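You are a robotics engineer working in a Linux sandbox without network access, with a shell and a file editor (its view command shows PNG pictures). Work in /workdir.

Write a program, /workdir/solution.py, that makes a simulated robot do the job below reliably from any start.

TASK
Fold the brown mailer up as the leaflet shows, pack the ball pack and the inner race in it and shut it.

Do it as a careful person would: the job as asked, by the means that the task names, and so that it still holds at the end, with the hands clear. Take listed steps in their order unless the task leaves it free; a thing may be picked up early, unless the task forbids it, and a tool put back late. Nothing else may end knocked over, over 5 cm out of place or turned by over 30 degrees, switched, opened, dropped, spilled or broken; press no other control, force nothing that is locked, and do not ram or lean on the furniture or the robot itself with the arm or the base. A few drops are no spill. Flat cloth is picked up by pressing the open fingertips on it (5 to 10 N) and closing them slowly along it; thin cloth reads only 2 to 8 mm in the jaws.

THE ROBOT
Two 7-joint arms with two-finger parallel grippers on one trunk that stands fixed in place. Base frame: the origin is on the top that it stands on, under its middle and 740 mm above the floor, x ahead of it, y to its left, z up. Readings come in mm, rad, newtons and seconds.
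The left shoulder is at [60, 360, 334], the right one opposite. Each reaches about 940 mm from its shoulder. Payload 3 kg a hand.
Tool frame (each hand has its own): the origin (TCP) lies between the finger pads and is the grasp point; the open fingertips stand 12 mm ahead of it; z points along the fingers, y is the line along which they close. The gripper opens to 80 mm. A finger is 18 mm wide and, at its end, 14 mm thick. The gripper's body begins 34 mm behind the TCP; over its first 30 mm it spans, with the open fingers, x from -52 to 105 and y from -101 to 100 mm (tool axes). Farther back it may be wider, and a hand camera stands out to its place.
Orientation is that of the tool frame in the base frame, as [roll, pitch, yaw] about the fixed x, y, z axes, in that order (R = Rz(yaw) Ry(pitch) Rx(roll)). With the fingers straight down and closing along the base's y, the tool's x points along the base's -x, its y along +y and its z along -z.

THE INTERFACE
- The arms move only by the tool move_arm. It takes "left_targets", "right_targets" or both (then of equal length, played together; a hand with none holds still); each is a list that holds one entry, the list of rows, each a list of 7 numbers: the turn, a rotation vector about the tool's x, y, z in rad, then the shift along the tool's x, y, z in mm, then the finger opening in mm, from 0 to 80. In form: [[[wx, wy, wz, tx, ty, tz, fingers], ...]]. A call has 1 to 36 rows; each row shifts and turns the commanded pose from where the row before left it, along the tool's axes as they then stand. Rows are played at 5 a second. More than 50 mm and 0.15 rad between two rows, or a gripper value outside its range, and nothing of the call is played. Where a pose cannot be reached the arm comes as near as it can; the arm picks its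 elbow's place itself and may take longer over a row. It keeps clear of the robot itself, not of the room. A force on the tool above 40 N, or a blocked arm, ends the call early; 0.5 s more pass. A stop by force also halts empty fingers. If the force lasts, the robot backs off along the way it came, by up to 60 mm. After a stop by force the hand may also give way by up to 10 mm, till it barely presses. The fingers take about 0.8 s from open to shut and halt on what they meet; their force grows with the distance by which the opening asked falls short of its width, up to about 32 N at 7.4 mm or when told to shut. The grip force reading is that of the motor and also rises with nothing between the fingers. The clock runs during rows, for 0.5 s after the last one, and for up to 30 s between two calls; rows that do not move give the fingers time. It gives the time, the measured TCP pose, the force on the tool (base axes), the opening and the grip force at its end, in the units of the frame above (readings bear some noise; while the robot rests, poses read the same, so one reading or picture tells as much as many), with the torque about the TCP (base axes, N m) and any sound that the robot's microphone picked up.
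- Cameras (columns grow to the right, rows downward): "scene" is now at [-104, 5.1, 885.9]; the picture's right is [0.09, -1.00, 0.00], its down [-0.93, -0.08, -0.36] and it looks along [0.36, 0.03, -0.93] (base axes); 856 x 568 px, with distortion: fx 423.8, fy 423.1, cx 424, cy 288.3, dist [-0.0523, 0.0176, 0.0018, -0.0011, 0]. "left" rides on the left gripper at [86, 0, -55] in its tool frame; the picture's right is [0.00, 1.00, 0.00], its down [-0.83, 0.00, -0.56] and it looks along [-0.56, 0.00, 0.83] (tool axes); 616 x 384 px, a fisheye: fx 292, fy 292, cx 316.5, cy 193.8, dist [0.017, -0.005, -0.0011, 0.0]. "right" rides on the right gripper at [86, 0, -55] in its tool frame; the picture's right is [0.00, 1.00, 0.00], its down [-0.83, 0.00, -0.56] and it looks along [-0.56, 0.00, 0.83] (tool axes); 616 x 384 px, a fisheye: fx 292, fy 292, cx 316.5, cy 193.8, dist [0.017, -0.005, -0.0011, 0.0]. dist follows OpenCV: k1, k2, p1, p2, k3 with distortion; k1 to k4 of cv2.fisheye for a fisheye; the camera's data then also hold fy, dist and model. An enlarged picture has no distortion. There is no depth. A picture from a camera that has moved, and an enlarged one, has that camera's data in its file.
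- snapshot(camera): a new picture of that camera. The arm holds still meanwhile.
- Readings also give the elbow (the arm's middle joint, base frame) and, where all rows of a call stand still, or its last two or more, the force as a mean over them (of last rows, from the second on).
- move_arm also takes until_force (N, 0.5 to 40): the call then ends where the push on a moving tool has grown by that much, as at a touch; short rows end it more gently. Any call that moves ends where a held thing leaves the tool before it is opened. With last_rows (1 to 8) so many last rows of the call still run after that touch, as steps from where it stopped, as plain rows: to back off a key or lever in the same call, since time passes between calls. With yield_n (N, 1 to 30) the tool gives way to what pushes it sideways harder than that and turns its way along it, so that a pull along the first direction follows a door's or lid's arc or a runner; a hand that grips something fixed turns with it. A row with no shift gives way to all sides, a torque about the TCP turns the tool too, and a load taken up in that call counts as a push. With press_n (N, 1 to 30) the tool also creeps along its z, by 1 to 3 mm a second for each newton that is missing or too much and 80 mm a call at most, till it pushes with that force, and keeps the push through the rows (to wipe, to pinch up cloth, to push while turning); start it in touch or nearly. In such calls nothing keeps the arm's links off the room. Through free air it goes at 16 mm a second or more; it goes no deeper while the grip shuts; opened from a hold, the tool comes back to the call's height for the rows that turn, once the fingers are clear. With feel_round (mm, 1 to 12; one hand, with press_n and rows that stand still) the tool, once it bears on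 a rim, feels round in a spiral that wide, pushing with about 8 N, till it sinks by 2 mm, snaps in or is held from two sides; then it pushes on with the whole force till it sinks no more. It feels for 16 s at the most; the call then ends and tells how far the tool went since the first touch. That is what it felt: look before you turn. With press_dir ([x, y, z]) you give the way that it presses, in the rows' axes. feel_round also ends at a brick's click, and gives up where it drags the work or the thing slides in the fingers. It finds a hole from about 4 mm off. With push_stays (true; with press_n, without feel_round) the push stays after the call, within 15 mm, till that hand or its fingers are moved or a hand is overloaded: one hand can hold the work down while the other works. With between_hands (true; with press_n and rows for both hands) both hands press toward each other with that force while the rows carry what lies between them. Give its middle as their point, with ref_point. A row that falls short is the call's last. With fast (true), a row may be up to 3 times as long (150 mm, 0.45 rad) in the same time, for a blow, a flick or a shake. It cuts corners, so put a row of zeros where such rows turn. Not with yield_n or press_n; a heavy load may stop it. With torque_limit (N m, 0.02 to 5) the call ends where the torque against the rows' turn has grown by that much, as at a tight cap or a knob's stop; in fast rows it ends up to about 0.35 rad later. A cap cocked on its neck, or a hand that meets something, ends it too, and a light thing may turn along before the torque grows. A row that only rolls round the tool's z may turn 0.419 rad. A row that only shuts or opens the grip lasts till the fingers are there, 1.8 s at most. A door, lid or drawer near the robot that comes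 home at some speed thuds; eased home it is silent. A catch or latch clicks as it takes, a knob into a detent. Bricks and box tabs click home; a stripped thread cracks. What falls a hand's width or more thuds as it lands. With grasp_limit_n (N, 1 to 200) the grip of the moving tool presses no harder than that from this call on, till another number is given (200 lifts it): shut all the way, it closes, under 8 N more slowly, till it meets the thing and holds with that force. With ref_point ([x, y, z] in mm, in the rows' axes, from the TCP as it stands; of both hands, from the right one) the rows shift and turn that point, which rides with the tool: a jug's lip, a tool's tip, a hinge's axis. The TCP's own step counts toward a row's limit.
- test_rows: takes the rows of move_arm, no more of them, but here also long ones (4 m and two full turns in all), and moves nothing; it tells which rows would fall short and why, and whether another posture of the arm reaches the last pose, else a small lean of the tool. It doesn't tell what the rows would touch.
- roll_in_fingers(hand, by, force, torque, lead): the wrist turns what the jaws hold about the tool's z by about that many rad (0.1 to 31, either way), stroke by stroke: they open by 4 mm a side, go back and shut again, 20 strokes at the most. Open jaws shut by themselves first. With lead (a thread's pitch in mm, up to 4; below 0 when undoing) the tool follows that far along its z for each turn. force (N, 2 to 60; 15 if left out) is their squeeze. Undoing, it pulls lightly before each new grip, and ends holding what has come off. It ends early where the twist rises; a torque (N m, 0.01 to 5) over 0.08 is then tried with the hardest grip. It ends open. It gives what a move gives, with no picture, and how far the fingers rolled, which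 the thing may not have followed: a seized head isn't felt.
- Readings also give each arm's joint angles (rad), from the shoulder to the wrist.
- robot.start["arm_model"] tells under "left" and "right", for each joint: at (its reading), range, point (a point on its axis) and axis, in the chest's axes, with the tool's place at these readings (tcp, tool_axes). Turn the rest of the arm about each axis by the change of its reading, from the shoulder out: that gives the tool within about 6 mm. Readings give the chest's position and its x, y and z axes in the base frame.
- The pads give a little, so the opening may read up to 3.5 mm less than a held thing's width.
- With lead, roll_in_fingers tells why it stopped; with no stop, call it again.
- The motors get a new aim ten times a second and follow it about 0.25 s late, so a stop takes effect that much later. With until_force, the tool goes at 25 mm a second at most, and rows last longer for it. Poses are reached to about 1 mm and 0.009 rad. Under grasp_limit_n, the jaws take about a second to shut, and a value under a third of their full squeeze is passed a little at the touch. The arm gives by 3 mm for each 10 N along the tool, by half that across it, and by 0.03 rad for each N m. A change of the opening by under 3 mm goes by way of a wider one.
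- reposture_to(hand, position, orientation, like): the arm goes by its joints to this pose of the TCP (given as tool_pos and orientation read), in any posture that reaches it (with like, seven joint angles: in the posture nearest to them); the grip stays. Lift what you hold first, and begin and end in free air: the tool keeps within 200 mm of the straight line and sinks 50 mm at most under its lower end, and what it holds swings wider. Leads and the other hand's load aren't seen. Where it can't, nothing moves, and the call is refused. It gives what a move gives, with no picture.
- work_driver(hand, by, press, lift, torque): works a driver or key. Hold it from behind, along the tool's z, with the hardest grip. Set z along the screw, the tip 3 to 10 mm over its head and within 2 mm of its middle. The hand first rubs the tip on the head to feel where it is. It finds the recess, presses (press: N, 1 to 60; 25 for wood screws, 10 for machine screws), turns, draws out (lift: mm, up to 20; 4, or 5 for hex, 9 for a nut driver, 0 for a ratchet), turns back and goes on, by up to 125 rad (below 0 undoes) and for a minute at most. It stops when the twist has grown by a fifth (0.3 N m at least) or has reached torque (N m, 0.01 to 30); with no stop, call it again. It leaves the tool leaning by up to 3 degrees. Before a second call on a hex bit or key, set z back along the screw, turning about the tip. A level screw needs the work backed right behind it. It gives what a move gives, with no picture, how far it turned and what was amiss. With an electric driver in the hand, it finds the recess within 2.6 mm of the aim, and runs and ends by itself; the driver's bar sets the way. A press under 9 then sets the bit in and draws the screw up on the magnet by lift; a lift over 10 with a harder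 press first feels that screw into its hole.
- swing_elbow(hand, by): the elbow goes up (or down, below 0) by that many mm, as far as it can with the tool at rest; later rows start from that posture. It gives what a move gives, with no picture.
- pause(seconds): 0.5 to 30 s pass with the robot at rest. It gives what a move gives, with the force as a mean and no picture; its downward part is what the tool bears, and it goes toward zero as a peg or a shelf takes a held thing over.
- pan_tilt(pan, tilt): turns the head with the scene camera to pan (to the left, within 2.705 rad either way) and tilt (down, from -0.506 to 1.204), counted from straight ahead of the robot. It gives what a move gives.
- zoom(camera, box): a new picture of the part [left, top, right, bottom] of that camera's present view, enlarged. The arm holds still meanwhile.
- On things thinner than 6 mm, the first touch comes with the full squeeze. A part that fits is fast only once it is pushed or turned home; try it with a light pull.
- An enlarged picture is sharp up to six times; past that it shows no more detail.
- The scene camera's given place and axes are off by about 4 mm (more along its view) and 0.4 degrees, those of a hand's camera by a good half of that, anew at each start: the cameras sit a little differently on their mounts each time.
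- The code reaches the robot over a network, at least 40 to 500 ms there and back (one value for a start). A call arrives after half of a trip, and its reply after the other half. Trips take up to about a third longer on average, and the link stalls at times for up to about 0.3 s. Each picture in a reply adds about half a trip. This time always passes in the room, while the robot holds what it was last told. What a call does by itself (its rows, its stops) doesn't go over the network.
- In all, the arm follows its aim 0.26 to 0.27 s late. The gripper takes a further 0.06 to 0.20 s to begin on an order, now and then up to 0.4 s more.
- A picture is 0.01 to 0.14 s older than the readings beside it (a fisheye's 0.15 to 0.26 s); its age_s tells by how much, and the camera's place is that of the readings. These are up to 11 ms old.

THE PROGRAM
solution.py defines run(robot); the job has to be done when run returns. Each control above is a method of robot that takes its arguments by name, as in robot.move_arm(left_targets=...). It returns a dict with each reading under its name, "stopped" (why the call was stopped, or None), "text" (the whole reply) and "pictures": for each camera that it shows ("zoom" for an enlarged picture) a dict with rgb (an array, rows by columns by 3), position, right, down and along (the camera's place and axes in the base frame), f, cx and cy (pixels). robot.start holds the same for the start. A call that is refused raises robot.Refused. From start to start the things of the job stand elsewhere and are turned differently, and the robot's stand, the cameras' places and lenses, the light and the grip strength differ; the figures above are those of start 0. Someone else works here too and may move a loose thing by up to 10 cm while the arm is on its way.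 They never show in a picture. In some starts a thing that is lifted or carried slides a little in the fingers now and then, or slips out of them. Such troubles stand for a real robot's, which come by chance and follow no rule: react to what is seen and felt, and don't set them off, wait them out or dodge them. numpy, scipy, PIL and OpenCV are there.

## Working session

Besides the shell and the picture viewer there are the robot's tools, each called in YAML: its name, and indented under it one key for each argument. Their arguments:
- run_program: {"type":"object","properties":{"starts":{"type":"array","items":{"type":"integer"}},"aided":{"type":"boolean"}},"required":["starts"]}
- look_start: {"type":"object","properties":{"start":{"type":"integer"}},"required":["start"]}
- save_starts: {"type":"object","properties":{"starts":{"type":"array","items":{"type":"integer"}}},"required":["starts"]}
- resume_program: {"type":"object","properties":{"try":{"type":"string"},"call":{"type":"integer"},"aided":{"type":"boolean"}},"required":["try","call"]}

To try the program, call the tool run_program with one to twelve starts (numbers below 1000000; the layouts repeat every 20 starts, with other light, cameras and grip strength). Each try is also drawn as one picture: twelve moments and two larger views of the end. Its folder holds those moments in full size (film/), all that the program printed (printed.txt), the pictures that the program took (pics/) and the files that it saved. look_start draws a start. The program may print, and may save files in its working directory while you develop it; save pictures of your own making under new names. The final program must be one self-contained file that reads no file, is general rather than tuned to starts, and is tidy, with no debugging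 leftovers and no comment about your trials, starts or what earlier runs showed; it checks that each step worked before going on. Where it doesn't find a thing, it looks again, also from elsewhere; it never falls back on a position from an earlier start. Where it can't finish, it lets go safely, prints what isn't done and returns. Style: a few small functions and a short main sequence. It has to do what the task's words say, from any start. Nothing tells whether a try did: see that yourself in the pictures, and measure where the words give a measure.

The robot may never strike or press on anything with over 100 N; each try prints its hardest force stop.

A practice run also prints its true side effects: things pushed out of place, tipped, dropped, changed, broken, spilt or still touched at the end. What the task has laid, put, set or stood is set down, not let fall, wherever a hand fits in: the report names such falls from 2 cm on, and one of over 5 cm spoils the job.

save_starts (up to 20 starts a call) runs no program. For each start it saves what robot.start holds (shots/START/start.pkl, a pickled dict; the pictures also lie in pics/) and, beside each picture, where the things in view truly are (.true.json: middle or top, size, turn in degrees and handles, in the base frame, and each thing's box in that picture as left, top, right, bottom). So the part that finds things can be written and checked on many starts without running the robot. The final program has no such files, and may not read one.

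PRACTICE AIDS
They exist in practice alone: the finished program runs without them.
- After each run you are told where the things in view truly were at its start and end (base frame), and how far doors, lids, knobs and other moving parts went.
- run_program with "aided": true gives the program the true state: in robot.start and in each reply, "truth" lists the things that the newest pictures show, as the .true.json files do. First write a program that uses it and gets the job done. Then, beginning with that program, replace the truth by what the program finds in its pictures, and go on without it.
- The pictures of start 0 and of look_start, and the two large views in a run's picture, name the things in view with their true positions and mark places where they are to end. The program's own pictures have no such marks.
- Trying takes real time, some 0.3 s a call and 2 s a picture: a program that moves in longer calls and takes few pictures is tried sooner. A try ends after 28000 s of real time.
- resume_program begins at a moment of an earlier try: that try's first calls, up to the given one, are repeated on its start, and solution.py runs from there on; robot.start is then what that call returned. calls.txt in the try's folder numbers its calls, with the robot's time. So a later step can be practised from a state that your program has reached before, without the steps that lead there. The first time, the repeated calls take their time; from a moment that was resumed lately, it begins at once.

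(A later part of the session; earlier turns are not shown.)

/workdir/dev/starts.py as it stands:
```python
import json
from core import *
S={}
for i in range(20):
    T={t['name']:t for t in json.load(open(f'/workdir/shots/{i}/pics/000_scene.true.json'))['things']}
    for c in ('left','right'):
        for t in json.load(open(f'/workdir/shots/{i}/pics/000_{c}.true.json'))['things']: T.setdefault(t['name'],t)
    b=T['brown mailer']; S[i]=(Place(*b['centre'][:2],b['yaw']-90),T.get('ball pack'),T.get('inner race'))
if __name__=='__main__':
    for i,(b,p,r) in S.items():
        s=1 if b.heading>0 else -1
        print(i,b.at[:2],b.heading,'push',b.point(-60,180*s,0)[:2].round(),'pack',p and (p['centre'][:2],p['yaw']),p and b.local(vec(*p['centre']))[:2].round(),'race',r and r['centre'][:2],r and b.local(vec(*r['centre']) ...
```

```bash
cd /workdir/dev; cat vision.py; cat lib.py; cat g13.py; ls /workdir/runs | tail -20
```

```text
from core import *


def project(picture, points):
    """Where points of the base frame lie in a picture."""
    x, y, z = np.moveaxis((points - vec(*picture["position"])) @ np.transpose([picture[a] for a in ("right", "down", "along")]), -1, 0)
    k = picture.get("dist", np.zeros(5))
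    if picture.get("model") == "fisheye":
        r = np.hypot(x, y) + 1e-9
        t = np.arctan2(r, z)
        u, v = np.stack([x, y]) * t / r * np.polyval([*k[::-1], 1], t * t)
    else:
        x, y = x / z, y / z
        r2 = x * x + y * y
        gain = 1 + k[0] * r2 + k[1] * r2 ** 2
        u, v = x * gain + 2 * k[2] * x * y + k[3] * (r2 + 2 * x * x), y * gain + k[2] * (r2 + 2 * y * y) + 2 * k[3] * x * y
    return np.stack([u * picture["f"] + picture["cx"], v * picture.get("fy", picture["f"]) + picture["cy"]], -1)


def top_view(picture, xs, ys, z=0):
    """The picture laid on a level plane; rows follow xs, columns ys."""
    pixels = project(picture, np.stack(np.meshgrid(xs, ys, [z], indexing="ij"), -1)[:, :, 0]).astype(np.float32)
    return cv2.remap(picture["rgb"], pixels, None, cv2.INTER_LINEAR).astype(np.float32)


def mirrored(half):
    return half + [(x, -y) for x, y in half[::-1]]


def card_panels():
    """name: (parent, the way it juts out, its crease's distance that way, outline). x points from the front wall to the lid."""
    panels = {"base": (None, X, 0, mirrored([(-56.5, 93), (56.5, 93)])),
              "front": ("base", -X, 56.5, mirrored([(-56.5, 90), (-122.5, 90)])),
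              "back": ("base", X, 56.5, mirrored([(56.5, 90), (121.5, 90)])),
              "lid": ("back", X, 121.5, mirrored([(121.5, 82.5), (232, 82.5)])),
              "tuck": ("lid", X, 232, mirrored([(232, 77.5), (270, 77.5), (285, 71), (291, 56)]))}
    ear = [(60, 89.5), (60, 143), (104, 143), (119, 118), (120, 89.5)]
    sides = {"front ear": ("front", 89.5, [(-x, y) for x, y in ear]), "back ear": ("back", 89.5, ear),
             "outer": ("base", 93, [(-58.5, 93), (-58.5, 158), (58.5, 158), (58.5, 93)]),
             "top": ("outer", 158, [(-56, 158), (-56, 165), (56, 165), (56, 158)]),
             "inner": ("top", 165, [(-54, 165), (-51.5, 230), (51.5, 230), (54, 165)]),
             "wing": ("lid", 82.5, [(125, 82.5), (127, 97), (134, 112), (149, 128), (171, 138), (206, 138), (226, 88)])}
    for side in NAME:
        for name, (parent, crease, outline) in sides.items():
            panels[name, side] = (parent if parent in panels else (parent, side), side * Y, crease, [(x, side * y) for x, y in outline])
    return panels


PANELS = card_panels()


def card_outlines(box, folds):
    """The panels' corners in the base frame; folds gives the creases' angles."""
    frames, outlines = {None: (box.at + 1.5 * Z, box.axes)}, []
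    for name, (parent, way, crease, outline) in PANELS.items():
        origin, axes = frames[parent]
        turn = axes @ rot(vec(way[1], -way[0], 0), folds[name]) if name in folds else axes
        frames[name] = origin + (axes - turn) @ way * crease, turn
        outlines.append(frames[name][0] + outline @ turn[:, :2].T)
    return outlines


def balanced(picture):
    """The picture's colours, with the grey table as 1, 1, 1."""
    table = top_view(picture, np.arange(60, 380, 8), np.arange(-330, 330, 8)).reshape(-1, 3)
    table = table[table.min(1) > 8]
    table = table[table.sum(1) < np.percentile(table.sum(1), 35)]
    return picture["rgb"].astype(np.float32) / np.median(table, 0)


def cardness(picture):
    """1 where the picture is brown, -1 where it is not."""
    red, _, blue = np.moveaxis(cv2.GaussianBlur(balanced(picture), (0, 0), 0.7), 2, 0)
    return np.clip(((red - blue) / (red + blue + 0.2) - 0.12) / 0.06, -1, 1)


def silhouette(picture, box, folds):
    shape = np.zeros(picture["rgb"].shape[:2], np.uint8)
    for outline in card_outlines(box, folds):
        way = np.linspace(outline, np.roll(outline, -1, 0), 3, endpoint=False, axis=1).reshape(-1, 3)
        cv2.fillPoly(shape, [np.round(16 * project(picture, way)).astype(np.int32)], 255, cv2.LINE_AA, 4)
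    return shape


def fit_card(picture, box, folds, free=(), reach=8):
    """The place, and the angles of the free creases, that cover the brown best. Also how much of the two agrees."""
    brown = cardness(picture)

    def state(v):
        return Place(box.at[0] + v[0], box.at[1] + v[1], box.heading + v[2] / 2), {**folds, **{n: folds[n] + a for n, a in zip(free, v[3:])}}

    def cost(v):
        return -cv2.multiply(brown, silhouette(picture, *state(v)), dtype=cv2.CV_32F).sum() / 255

    best = np.zeros(3 + len(free))
    for size in reach, 2:
        simplex = best + np.vstack([0 * best, size * np.eye(len(best))])
        best = minimize(cost, best, method="Nelder-Mead", options={"initial_simplex": simplex, "xatol": 0.15, "fatol": 5}).x
    inside = silhouette(picture, *state(best)) > 127
    return *state(best), (brown[inside] > 0).mean()


def find_blank(picture):
    """Looks for the flat blank all over the table."""
    xs, ys = np.arange(-200, 700, 6), np.arange(-600, 600, 6)
    brown = top_view({**picture, "rgb": cardness(picture)}, xs, ys)
    found = []
    for heading in range(0, 360, 6):
        shape = np.zeros((105, 105), np.float32)
        for outline in card_outlines(Place(312, 312, heading), {}):
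            cv2.fillPoly(shape, [np.round(outline[:, 1::-1] / 6).astype(np.int32)], 1)
        _, score, _, (column, row) = cv2.minMaxLoc(cv2.filter2D(brown, -1, shape))
        found.append((score, xs[row], ys[column], heading))
    return Place(*max(found)[1:])


def find_edge(picture):
    """The x of the table's front edge: where the dark top gives way to the lighter floor."""
    xs, ys = np.arange(350, 460), np.arange(-330, 330, 4)
    light = np.log(top_view(picture, xs, ys).mean(2) + 5)
    clear = top_view({**picture, "rgb": cardness(picture)}, xs, ys)[:-1] < 0
    step = np.diff(cv2.GaussianBlur(light, (0, 0), 1.5), axis=0) * clear
    return xs[np.argmax(np.clip(step, -0.08, 0.08).sum(1))] + 0.5
import numpy as np, json, pickle, cv2
from scipy.spatial.transform import Rotation as Rot, Slerp
np.set_printoptions(precision=1, suppress=True, linewidth=160)
A=np.array
def unit(v):
    v=A(v,float); return v/np.linalg.norm(v)
def frame(z,y=None,x=None):
    z=unit(z)
    if y is not None:
        y=A(y,float); y=unit(y-z*(y@z)); x=np.cross(y,z)
    else:
        x=A(x,float); x=unit(x-z*(x@z)); y=np.cross(z,x)
    return np.column_stack([x,y,z])
def rot(axis,deg): return Rot.from_rotvec(unit(axis)*np.radians(deg)).as_matrix()
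DOWN=frame([0,0,-1],[0,1,0])
HANDS=('left','right')
class Bot:
    def __init__(s,robot):
        s.robot=robot; s.r=robot.start; s.cmd={}; s.gap={}
        for h in HANDS:
            s.cmd[h]=s.pose(h); s.gap[h]=float(np.clip(s.r[h+'_finger_gap'],0,80))
    def pose(s,h): return A(s.r[h+'_tool_pos'],float), Rot.from_euler('xyz',s.r[h+'_orientation']).as_matrix()
    def force(s,h): return A(s.r[h+'_force'])
    def rows(s,h,poses,gaps):
        p,R=s.cmd[h]; out=[]
        for (q,Q),g in zip(poses,gaps):
            out.append([*Rot.from_matrix(R.T@Q).as_rotvec(),*(R.T@(q-p)),float(g)]); p,R=q,Q
        return [[float(v) for v in r] for r in out]
    def line(s,h,p,R=None,step=40,turn=0.13,n=None,start=None):
        p0,R0=start or s.cmd[h]; p=A(p,float); R=R0 if R is None else R
        w=Rot.from_matrix(R0.T@R).as_rotvec()
        n=n or max(1,int(np.ceil(max(np.linalg.norm(p-p0)/step,np.linalg.norm(w)/turn))))
        return [(p0+(p-p0)*k/n,R0@Rot.from_rotvec(w*k/n).as_matrix()) for k in range(1,n+1)]
    def play(s,paths,gaps=None,**kw):
        gaps=gaps or {}
        n=max(len(v) for v in paths.values())
        for k in range(0,n,36):
            args={}
            for h,P in paths.items():
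                P=list(P)+[P[-1]]*(n-len(P))
                g=gaps.get(h,s.gap[h]); g=list(g)+[g[-1]]*(n-len(g)) if np.ndim(g) else [g]*n
                args[h+'_targets']=[s.rows(h,P[k:k+36],g[k:k+36])]
                s.cmd[h]=P[k:k+36][-1]; s.gap[h]=g[k:k+36][-1]
            for h in HANDS:
                if h not in paths: s.cmd[h]=s.pose(h)
            s.r=s.robot.move_arm(**args,**kw)
            if 'press_n' in kw:
                for h in paths: s.cmd[h]=s.pose(h)
            if s.r['stopped']:
                if 'as much as was asked' not in s.r['stopped']: print('STOPPED',s.r['stopped'][:90])
                for h in paths: s.cmd[h]=s.pose(h)
                break
        return s.r
    def go(s,h,p,R=None,gap=None,step=40,turn=0.13,**kw):
        return s.play({h:s.line(h,p,R,step,turn)},{} if gap is None else {h:gap},**kw)
    def show(s,tag=''):
        for h in HANDS:
            p,R=s.pose(h); q,Q=s.cmd[h]
            print(tag,h,p,'err',p-q,'%.1f'%np.degrees(Rot.from_matrix(R.T@Q).magnitude()),'F',s.force(h),'gap',s.r[h+'_finger_gap'],'q',np.round(s.r[h+'_joint angles'],2).tolist())
def project(c,X):
    d=A(X,float)-A(c['position']); x,y,z=d@A(c['right']),d@A(c['down']),d@A(c['along'])
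    k=c.get('dist'); fy=c.get('fy',c['f'])
    if c.get('model')=='fisheye':
        r=np.hypot(x,y)+1e-9; t=np.arctan2(r,z); td=t*(1+k[0]*t**2+k[1]*t**4+k[2]*t**6+k[3]*t**8); u,v=x/r*td,y/r*td
    else:
        u,v=x/z,y/z
        if k is not None:
            r2=u*u+v*v; m=1+k[0]*r2+k[1]*r2**2+k[4]*r2**3
            u,v=u*m+2*k[2]*u*v+k[3]*(r2+2*u*u), v*m+k[2]*(r2+2*v*v)+2*k[3]*u*v
    return np.stack([u*c['f']+c['cx'],v*fy+c['cy']],-1)
def ray(c,uv):
    uv=A(uv,float); K=A([[c['f'],0,c['cx']],[0,c.get('fy',c['f']),c['cy']],[0,0,1]]); P=uv.reshape(-1,1,2)
    if c.get('model')=='fisheye': n=cv2.fisheye.undistortPoints(P,K,A(c['dist'],float))
    else: n=cv2.undistortPoints(P,K,A(c.get('dist',np.zeros(5)),float))
    n=n.reshape(uv.shape); return n[...,:1]*A(c['right'])+n[...,1:]*A(c['down'])+A(c['along'])
def onplane(c,uv,z):
    d=ray(c,uv); P=A(c['position']); return P+d*((z-P[2])/d[...,2:])
def load(path):
    j=json.load(open(path+'.json')); j['rgb']=cv2.imread(path+'.png')[...,::-1].copy(); return j
def save(name,rgb): cv2.imwrite(name,np.ascontiguousarray(rgb[...,::-1]))
def truth(r): return {t['name'].replace('brown mailer','').strip() or 'base':t for t in r.get('truth',[])}
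def angles(r):
    T=truth(r); s=' '.join('%s=%.0f'%(''.join(w[0] for w in n.split()),t['now']) for n,t in T.items() if 'now' in t)
    b=T.get('base'); return s+(' | base %s yaw %s tilt %s'%(b['centre'],b['yaw'],b['tilt']) if b else '')
class Box:
    def __init__(s,x,y,yaw): s.o=A([x,y,0.]); s.R=rot([0,0,1],yaw-90)
    def P(s,*p): return s.o+s.R@A(p if len(p)==3 else p[0],float)
    def loc(s,p): return s.R.T@(A(p)-s.o)
def truebox(r):
    t=truth(r); b=t['base']; return Box(b['centre'][0],b['centre'][1],b['yaw'])
def via(b,h,*poses,step=40,turn=0.13):
    out=[]; st=b.cmd[h]
    for p,R in poses:
        out+=b.line(h,p,R,step,turn,start=st); st=out[-1]
    return out
PIV={'front wall':(56.5,0),'back wall':(-56.5,0),'right outer wall':(0,93),'left outer wall':(0,-93)}
FLAT={'front wall':(56.5,0),'back wall':(-56.5,0),'right outer wall':(0,93),'left outer wall':(0,-93),'right wall top':(0,158),'left wall top':(0,-158),'right inner wall':(0,165),'left inner wall':(0,-165),'right front ear':(89.5,89.5),'left front ear':(89.5,-89.5),'right back ear':(-89.5,89.5),'left back ear':(-89.5,-89.5),'lid':(-121.5,0)}
def fitbox(r,table=FLAT):
    T=truth(r); a=[(0,0)]+[table[n] for n in T if n in table]; q=[T['base']['centre'][:2]]+[T[n]['pivot'][:2] for n in T if n in table]
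    a=A(a,float)@[1,1j]; q=A(q,float)@[1,1j]
    w=np.exp(1j*np.angle(((q-q.mean())*np.conj(a-a.mean())).sum())) if len(a)>2 else np.exp(1j*np.radians(T['base']['yaw']-90))
    o=q.mean()-w*a.mean()
    return Box(o.real,o.imag,90+np.degrees(np.angle(w)))
def tip(R,n,gap=0):
    m=R.T@unit(n); return R@A([8*np.tanh(m[0]*6),(13+gap/2)*np.tanh(m[1]*6),12])
import sys; sys.path.insert(0,'/workdir')
from stages import *
from ghost import Ghost,Track
import solution,drive,stages
from starts import S
Track.quiet=True
G=Ghost(); G.chunk=0
class E(TrueEyes):
    b=Place(332,0,3)
    def shot(s,*a): pass
    def flat_blank(s): G.thick=3; return s.b
    def box(s): G.thick=3; return s.w
    w=Place(303,50,0)
    def item(s,n): return Place(345,360*(1 if n=='ball pack' else -1),0)
    def item_below(s,h,n,i): G.thick=40; return i
def begin(r):
    arms=Arms(G); e=E(arms); sl=job.slide
    def slide2(*a): e.w=sl(*a); return e.w
    job.slide=stages.slide=slide2
    return arms,e
solution.begin=begin; solution.run(G); print(G.T.worst)
044_start3
044_start6
045_start6
046_start0
046_start10
046_start3
046_start6
047_start21
047_start27
047_start29
047_start32
047_start35
047_start70
048_start70
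049_start70
050_start21
050_start27
050_start32
050_start35
050_start70
```

```bash
cd /workdir/dev; cat twin.py; cat t8.py | head -80
```

```text
"""Rough offline stand-in (floating hands + my guess of the card) for checking motion geometry."""
import mujoco, copy
from lib import *
from ghost import Track,fk,where
from PIL import Image, ImageDraw
from scipy.spatial import ConvexHull
def rect(x0,x1,y0,y1): return [(x0,y0),(x1,y0),(x1,y1),(x0,y1)]
def mir(P,sx,sy): return [(x*sx,y*sy) for x,y in P]
PAN={'base':(None,(0,0),None,0,[rect(-56.5,56.5,-85,85)]+[mir(r,1,s) for s in (1,-1) for r in (rect(-56.5,56.5,89.5,93),rect(-18,18,85,89.5),rect(42,56.5,85,89.5),rect(-56.5,-42,85,89.5))]),
 'front wall':('base',(56.5,0),(0,-1,0),180,[rect(56.5,122.5,-90,90)]),
 'back wall':('base',(-56.5,0),(0,1,0),180,[rect(-121.5,-56.5,-90,90)]),
 'lid':('back wall',(-121.5,0),(0,1,0),165,[rect(-232,-121.5,-82.5,82.5)]),
 'tuck':('lid',(-232,0),(0,1,0),155,[[(-232,-77.5),(-232,77.5),(-266,77.5),(-284,70),(-291,52),(-291,-52),(-284,-70),(-266,-77.5)]])}
for n,s in (('right',1),('left',-1)):
    ear=[(60,89.5),(120,89.5),(119,118),(104,143),(60,143)]
    PAN[n+' front ear']=('front wall',(89.5,89.5*s),(s,0,0),60,[mir(ear,1,s)])
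    PAN[n+' back ear']=('back wall',(-89.5,89.5*s),(s,0,0),60,[mir(ear,-1,s)])
    PAN[n+' outer wall']=('base',(0,93*s),(s,0,0),117,[mir(rect(-58.5,58.5,93,158),1,s)])
    PAN[n+' wall top']=(n+' outer wall',(0,158*s),(s,0,0),110,[mir(rect(-54,54,158,165),1,s)])
    PAN[n+' inner wall']=(n+' wall top',(0,165*s),(s,0,0),108,[mir([(-54,165),(54,165),(51.5,228.3),(-51.5,228.3)],1,s)])
    PAN[n+' lid wing']=('lid',(-175,82.5*s),(s,0,0),100,[mir([(-125,82.5),(-127,97),(-134,112),(-149,128),(-171,138),(-206,138),(-226,88),(-226,82.5)],1,s)])
def fmt(v): return ' '.join('%.6g'%x for x in np.ravel(v))
def boxpts(x,y,z): return [(a,b,c) for a in x for b in y for c in z]
HANDG={'body':boxpts((-20,20),(-102,102),(-110,-41))+boxpts((-7,7),(-98,98),(-34,)),'blackbox':boxpts((-52,-20),(-17,17),(-82,-45)),'camera':boxpts((76,112),(-18,18),(-84,-48)),
 'bracket':boxpts((20,80),(-15,15),(-100,-75)),'link7':[(46*np.cos(a),46*np.sin(a),z) for a in np.arange(12)*np.pi/6 for z in (-110,-290)]}
FING={'tippad':boxpts((-8.5,8.5),(-0.15,1.5),(-5.5,10.4)),'tip':boxpts((-9,9),(0,14.5),(-6,10.6))+boxpts((-7.6,7.6),(1.2,13.1),(12,)),'stem':boxpts((-9,9),(8,14.5),(-6,))+boxpts((-10.5,10.5),(14,26),(-22,-34))}
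def build(edge,items):
    meshes=[]; V={}
    def geom(name,pts,extra):
        pts=A(pts,float); V[name]=pts; meshes.append('<mesh name="%s" vertex="%s"/>'%(name,fmt(pts/1000))); return '<geom name="%s" type="mesh" mesh="%s" %s/>'%(name,name,extra)
    def panel(n):
        par,piv,ax,L,polys=PAN[n]; o=A(piv,float)-(A(PAN[par][1]) if par else 0)
        s='<body name="%s" pos="%s 0">'%(n,fmt(o/1000))+('<joint name="%s" axis="%s" armature="2e-5" damping="0.002"/>'%(n,fmt(ax)) if par else '<joint type="free" armature="0" damping="0"/>')
        for k,P in enumerate(polys):
            P=A(P,float)-piv; pts=[(x,y,z) for x,y in P for z in (-1.5,1.5)]; ex='density="170" priority="1" friction="0.35" contype="1" conaffinity="7"'
            if len(P)==4 and len(set(P[:,0]))==2:
                V['%s/%d'%(n,k)]=A(pts); s+='<geom name="%s/%d" type="box" pos="%s 0" size="%s 0.0015" %s/>'%(n,k,fmt(P.mean(0)/1000),fmt(np.ptp(P,axis=0)/2000),ex)
            else: s+=geom('%s/%d'%(n,k),pts,ex)
        return s+''.join(panel(c) for c in PAN if PAN[c][0]==n)+'</body>'
    body=panel('base'); eq=''
    for h,ct,ca in (('left',2,5),('right',4,3)):
        ex='contype="%d" conaffinity="%d" mass="0" friction="1"'%(ct,ca)
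        body+='<body name="H%s" gravcomp="1"><freejoint/><inertial pos="0 0 0" mass="3" diaginertia=".02 .02 .02"/>'%h+''.join(geom('H%s %s'%(h,k),v,ex) for k,v in HANDG.items())
        for s in (1,-1):
            body+='<body name="H%s%d" gravcomp="1"><joint name="H%s%d" type="slide" axis="0 %d 0" range="0 0.04" damping="60" armature="0.3"/><inertial pos="0 0 0" mass=".02" diaginertia="1e-5 1e-5 1e-5"/>'%(h,s,h,s,s)+''.join(geom('H%s %s%d'%(h,k,s),A(v)*[1,s,1],ex+(' priority="2"' if 'pad' in k else '')) for k,v in FING.items())+'</body>'
        body+='</body>'; eq+='<joint joint1="H%s1" joint2="H%s-1" solref="0.004 1"/>'%(h,h)
    V['table']=A(boxpts((-100,edge),(-480,525),(-40,0)),float)
    for n,(p,yaw,pts,m) in items.items():
        body+='<body name="%s" pos="%s" euler="0 0 %g"><freejoint/>%s</body>'%(n,fmt(A(p)/1000),np.radians(yaw),geom(n,pts,'mass="%g" friction="0.6" contype="1" conaffinity="7"'%m))
    xml='''<mujoco><compiler angle="radian"/><option timestep="0.001" integrator="implicitfast" cone="elliptic" impratio="10"><flag multiccd="enable"/></option>
<default><geom solref="0.003 1" solimp="0.98 0.999 0.0005"/></default><asset>%s</asset><worldbody><geom name="table" type="box" pos="%s" size="%s" contype="1" conaffinity="7"/>%s</worldbody><equality>%s</equality></mujoco>'''%(''.join(meshes),fmt(V['table'].mean(0)/1000),fmt(np.ptp(V['table'],axis=0)/2000),body,eq)
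    return mujoco.MjModel.from_xml_string(xml),V
class Twin:
    class Refused(Exception): pass
    def __init__(s,x=230,y=0,yaw=90,edge=400,items=None,setk=0.585):
        s.m,s.V=build(edge,items or {}); s.d=mujoco.MjData(s.m); m,d=s.m,s.d; s.setk=setk; s.items=list(items or {})
        s.names=[n for n in PAN if n!='base']; s.j=A([m.joint(n).id for n in s.names]); s.qa=m.jnt_qposadr[s.j]; s.L=A([PAN[n][3] for n in s.names])/180
        s.tmax=np.zeros(len(s.j)); s.tr=np.zeros(len(s.j)); s.place(x,y,yaw)
        s.cmd={}; s.gap={h:80. for h in HANDS}; s.lim={h:32. for h in HANDS}; s.stay={}; s.F={h:np.zeros(3) for h in HANDS}; s.hits={}; s.frames=[]; s.trace=[]; s.lock={}
        s.H={h:(m.body('H'+h).id,m.jnt_qposadr[m.body('H'+h).jntadr[0]],m.body('H'+h).dofadr[0]) for h in HANDS}
        s.T=Track()
        for h in HANDS: s.put(h,*fk(h,s.T.q[h]),80)
        s.bad=A([m.geom(i).name.startswith('H') and 'tip' not in m.geom(i).name and 'stem' not in m.geom(i).name for i in range(m.ngeom)]); s.ish=A([m.geom(i).name.startswith('H') for i in range(m.ngeom)])
        mujoco.mj_forward(m,d); s.start=s.reply(None)
    def place(s,x,y,yaw): s.d.qpos[:7]=[x/1000,y/1000,0.0015,*Rot.from_euler('z',yaw-90,degrees=True).as_quat()[[3,0,1,2]]]
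    def crease(s,**kw):
        for n,a in kw.items():
            i=s.names.index(n.replace('_',' ')); s.tmax[i]=a; s.tr[i]=max(0,s.setk*a-6); s.d.qpos[s.qa[i]]=np.radians(s.tr[i])
    def formed(s,wings=0):
        s.crease(front_wall=160,back_wall=160)
        for n in ('left','right'):
            s.crease(**{n+'_front_ear':160,n+'_back_ear':160,n+'_lid_wing':wings}); s.lock[n]=0
            for w in (' outer wall',' wall top',' inner wall',' front ear',' back ear'): s.d.qpos[s.qa[s.names.index(n+w)]]=np.pi/2
        for w in ('front wall','back wall'): s.d.qpos[s.qa[s.names.index(w)]]=np.pi/2
        mujoco.mj_forward(s.m,s.d); s.pause(0.3); s.start=s.reply(None)
    def put(s,h,p,R,gap=None):
        _,q,v=s.H[h]; s.d.qpos[q:q+7]=[*(p/1000),*Rot.from_matrix(R).as_quat()[[3,0,1,2]]]; s.d.qvel[v:v+6]=0; s.cmd[h]=(A(p,float),R)
        if gap is not None: s.d.qpos[q+7:q+9]=gap/2000; s.gap[h]=gap
        mujoco.mj_forward(s.m,s.d)
    def pose(s,h): b=s.H[h][0]; return s.d.xpos[b]*1000,s.d.xmat[b].reshape(3,3).copy()
    def tick(s):
        m,d=s.m,s.d; th=np.degrees(d.qpos[s.qa]); s.tmax=np.maximum(s.tmax,th); k=s.setk
        s.tr=np.minimum(np.maximum(s.tr,k*th-6),k*th+np.maximum(0.26*s.tmax,6)+(k-0.585)*0)
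        top=np.maximum(s.tmax,10); K=np.interp(top,[10,55,86,114],[.28,.27,.19,.17])*s.L/np.radians(top-np.maximum(0,k*top-6))
        m.jnt_stiffness[s.j]=K; m.qpos_spring[s.qa]=np.radians(s.tr)
        for n in ('left','right'):
            i=[s.names.index(n+w) for w in (' outer wall',' wall top',' inner wall')]
            if n not in s.lock:
                b=m.body(n+' inner wall').id; sg=1 if n=='right' else -1; e=d.xmat[1].reshape(3,3).T@(d.xpos[b]+d.xmat[b].reshape(3,3)@[0,.067*sg,0]-d.xpos[1])*1000
                if th[i].sum()>250 and e[1]*sg>85 and e[2]<1: s.lock[n]=d.time; print('  [click %s]'%n)
            if n in s.lock: m.jnt_stiffness[s.j[i]]=15; m.qpos_spring[s.qa[i]]=np.pi/2; m.dof_armature[m.jnt_dofadr[s.j[i]]]=1e-4
        for h in HANDS:
            b,q,v=s.H[h]; p,R=s.pose(h); c,C=s.cmd[h]; e=R.T@(c-p); f=R@(e*[6.7,6.7,3.3]); E=C@R.T
            w=0.5*A([E[2,1]-E[1,2],E[0,2]-E[2,0],E[1,0]-E[0,1]]); vel=s.vel.get(h,(0,0)) if hasattr(s,'vel') else (0,0)
            f=f+220*(vel[0]-d.qvel[v:v+3]); d.xfrc_applied[b,:3]=f; d.xfrc_applied[b,3:]=33*w+1.4*(vel[1]-R@d.qvel[v+3:v+6])
            s.F[h]+=(-f-s.F[h])*0.05
            g=np.clip((s.gap[h]/2000-d.qpos[q+7])*(8650 if s.gap[h]>0.1 else 1e5),-s.lim[h],32); d.qfrc_applied[v+6:v+8]=g if abs(g)<3.2 or d.qvel[v+6]*np.sign(g)<0.045 else np.sign(g)*3
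        mujoco.mj_step(m,d,2)
    def watch(s):
        d=s.d
        for c in d.contact:
            a,b=c.geom
            if c.dist<0 and (s.bad[a] or s.bad[b] or (s.ish[a] and s.ish[b] and s.m.geom(a).name[:3]!=s.m.geom(b).name[:3])): s.hits.setdefault((s.m.geom(a).name,s.m.geom(b).name),round(d.time,1))
    def glide(s,goal,T,press=None,until=None):
        n=int(round(T/0.002)); p0={h:s.cmd[h] for h in goal}; w={h:Rot.from_matrix(goal[h][1]@p0[h][1].T).as_rotvec() for h in goal}
        dR={h:Rot.from_rotvec(w[h]/n).as_matrix() for h in goal}; dp={h:(goal[h][0]-p0[h][0])/n for h in goal}; s.vel={h:(dp[h]/2,w[h]/T) for h in goal}
        for k in range(n):
            for h in goal: s.cmd[h]=(s.cmd[h][0]+dp[h],dR[h]@s.cmd[h][1])
            for h,(dv,f) in (press or {}).items(): s.cmd[h]=(s.cmd[h][0]+dv*np.clip(2*(f+s.F[h]@dv),-16,16)*0.002,s.cmd[h][1])
            s.tick()
            if k%10==0:
                s.watch()
                for h in HANDS:
                    if np.linalg.norm(s.F[h])>40: s.vel={}; return 'stopped: %s hand force passed its limit at 40 N'%h
                for h in goal:
                    if until and np.linalg.norm(s.F[h]-until[1][h])>until[0]: s.vel={}; return 'changed by as much as was asked'
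        s.vel={}
    def move_arm(s,left_targets=None,right_targets=None,until_force=None,press_n=None,press_dir=None,push_stays=False,grasp_limit_n=None,**kw):
        rows={h:t[0] for h,t in (('left',left_targets),('right',right_targets)) if t}; why=None
        for h in HANDS:
            if h in rows: s.stay.pop(h,None); s.lim[h]=min(32,grasp_limit_n or s.lim[h])
            elif h not in s.stay: s.cmd[h]=s.pose(h)
        press={h:(s.cmd[h][1]@unit(press_dir or [0,0,1]),press_n) for h in rows} if press_n else {}; f0={h:s.F[h].copy() for h in HANDS}
        for k in range(len(next(iter(rows.values())))):
            goal={}
            for h in rows:
                r=A(rows[h][k]); p,R=s.cmd[h]; assert np.linalg.norm(r[3:6])<=50 and (np.linalg.norm(r[:3])<=0.15 or (np.linalg.norm(r[:2])<1e-6 and abs(r[2])<0.42)),r
                goal[h]=(p+R@r[3:6],R@Rot.from_rotvec(r[:3]).as_matrix()); s.gap[h]=r[6]
            T=max([0.2]+[np.linalg.norm(rows[h][k][3:6])/25 for h in rows if until_force])
            why=s.glide(goal,T,{**s.stay,**press},until_force and (until_force,f0)); [s.T.row(h,*s.cmd[h]) for h in rows]
            if s.film: s.snap()
            if why:
                for h in rows: s.cmd[h]=s.pose(h)
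                break
        s.glide({},0.5,{**s.stay,**press})
        if push_stays: s.stay.update(press)
        return s.reply(why)
    film=False; old={}
    def pause(s,seconds): s.glide({},min(seconds,1),s.stay); return s.reply(None)
    def snapshot(s,camera): return s.reply(None)
    def reposture_to(s,hand,position,orientation,like=None):
        s.stay.pop(hand,None)
        for pose in s.T.joint_way(hand,A(position,float),Rot.from_euler('xyz',orientation).as_matrix(),like):
            s.put(hand,*pose); s.glide({},0.02,s.stay)
            for c in s.d.contact:
                if any(s.m.geom(g).name.startswith('H'+hand) for g in c.geom): s.hits.setdefault(('transit',*[s.m.geom(g).name for g in c.geom]),0)
        return s.reply(None)
    def reply(s,why):
        d=s.d; r={'time':d.time,'stopped':why,'text':'','pictures':{}}
        for h in HANDS:
            p,R=s.pose(h); r.update({h+'_tool_pos':p,h+'_orientation':Rot.from_matrix(R).as_euler('xyz'),h+'_force':s.F[h].copy(),h+'_wrist_torque':np.zeros(3),h+'_finger_gap':d.qpos[s.H[h][1]+7]*2000,h+'_joint angles':[.2,0,.1,2.1,0,1,.3]})
        R=d.xmat[1].reshape(3,3); T=[{'name':'brown mailer','centre':(d.xpos[1]*1000).round(1).tolist(),'yaw':round(90+np.degrees(np.arctan2(R[1,0],R[0,0])),1),'tilt':round(np.degrees(np.arccos(min(1,R[2,2]))))}]
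        T+=[{'name':'brown mailer '+n,'now':np.degrees(d.qpos[a]),'pivot':d.body(n).xpos*1000} for n,a in zip(s.names,s.qa)]
        T+=[{'name':n,'centre':(d.body(n).xpos*1000).round(1).tolist(),'yaw':np.degrees(np.arctan2(d.body(n).xmat[3],d.body(n).xmat[0]))} for n in s.items]
        r['truth']=T
        new={k:v for k,v in s.hits.items() if k not in s.old}; s.old=s.hits; s.hits={}
        if new: print('  [hits]',where(),*new)
        return s.T.fill(r)
    def snap(s):
        s.frames.append((s.d.time,{n:(s.d.xmat[b].reshape(3,3)@v.T).T+s.d.xpos[b]*1000 for n,v in s.V.items() for b in [s.m.geom(n).bodyid[0]]}))
    def state(s): return pickle.dumps((s.d.qpos.copy(),s.tmax,s.tr,s.cmd,s.gap,s.lim,s.stay,s.lock,s.T.q))
    def restore(s,b):
        q,s.tmax,s.tr,s.cmd,s.gap,s.lim,s.stay,s.lock,s.T.q=pickle.loads(b); s.d.qpos[:len(q)]=q; s.d.qvel[:]=0; mujoco.mj_forward(s.m,s.d); s.start=s.reply(None)
def draw(fr,az,el,c,W=400,H=330,sc=0.8):
    t,G=fr; a,e=np.radians([az,el]); v=A([np.cos(e)*np.cos(a),np.cos(e)*np.sin(a),np.sin(e)]); r=A([-np.sin(a),np.cos(a),0]); u=np.cross(v,r)
    img=np.full((H,W,3),235,np.uint8); zb=np.full((H,W),-1e9,np.float32); yy,xx=np.mgrid[:H,:W]
    for n,P in G.items():
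        col=(90,90,95) if n=='table' else (120,160,230) if n.startswith('Hl') else (120,210,140) if n.startswith('Hr') else (230,120,80) if 'ear' in n or 'wing' in n else (215,175,115) if '/' in n else (200,60,200)
        Q=np.c_[(P-c)@r*sc+W/2,H/2-(P-c)@u*sc,(P-c)@v]; hull=ConvexHull(P)
        for f,q in zip(hull.simplices,hull.equations):
            if q[:3]@v<=1e-3: continue
            mk=np.zeros((H,W),np.uint8); cv2.fillConvexPoly(mk,np.round(Q[f,:2]*16).astype(np.int32),1,shift=4); mk=mk>0
            if not mk.any(): continue
            try: k=np.linalg.solve(np.c_[Q[f,:2],np.ones(3)],Q[f,2])
            except Exception: continue
            z=np.clip(k[0]*xx[mk]+k[1]*yy[mk]+k[2],Q[f,2].min(),Q[f,2].max()); w=z>zb[mk]; iy,ix=yy[mk][w],xx[mk][w]; zb[iy,ix]=z[w]; img[iy,ix]=A(col)*(0.62+0.38*(q[:3]@unit(v+0.6*u+0.5*r)))
    im=Image.fromarray(img); ImageDraw.Draw(im).text((3,3),'%.1f'%t,fill='red'); return im
def sheet(frames,views,c,n=8,cols=4,out='/workdir/pics/t.png',**kw):
    idx=np.unique(np.linspace(0,len(frames)-1,n).round().astype(int)); ims=[draw(frames[i],*v,A(c,float),**kw) for v in views for i in idx]; w,h=ims[0].size
    S=Image.new('RGB',(w*cols,h*((len(ims)+cols-1)//cols)))
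    for k,im in enumerate(ims): S.paste(im,(k%cols*w,k//cols*h))
    S.save(out)
if __name__=='__main__':
    import time
    T=Twin(); T.crease(front_wall=140,back_wall=140); t=time.time(); r=T.pause(1); print(time.time()-t,angles(r)); T.snap(); t=time.time(); sheet(T.frames,[(30,30),(90,10)],[300,0,100],sc=0.5); print(time.time()-t)
from stages import *
import twin,time,pickle
if os.path.exists('log.txt'): os.remove('log.txt')
cyl=[(22.5*np.cos(a),22.5*np.sin(a),z) for a in np.arange(12)*np.pi/6 for z in(-10,10)]
b=Place(320,0,90) if 'w' not in sys.argv[1] else Place(352,-15,28)
T=twin.Twin(*b.at[:2],270+b.heading,400,{'inner race':(b.point(-10,-27,13.1),0,cyl,0.12),'ball pack':(b.point(-10,27,12.6),b.heading,twin.boxpts((-27,27),(-19,19),(-9.5,9.5)),0.05)})
T.formed(0 if 'w' in sys.argv[1] else 170)
arms=Arms(Spy(T)); eyes=TrueEyes(arms); arms.robot.chunk=6
try:
    rest(arms,LEFT,RIGHT); T.film=True
    if 'w' in sys.argv[1]: wing(arms,eyes,RIGHT)
    else: closing(arms,eyes)
except Failed as e: print('FAILED',e)
pickle.dump(T.frames,open('/tmp/f8.pkl','wb'))
```

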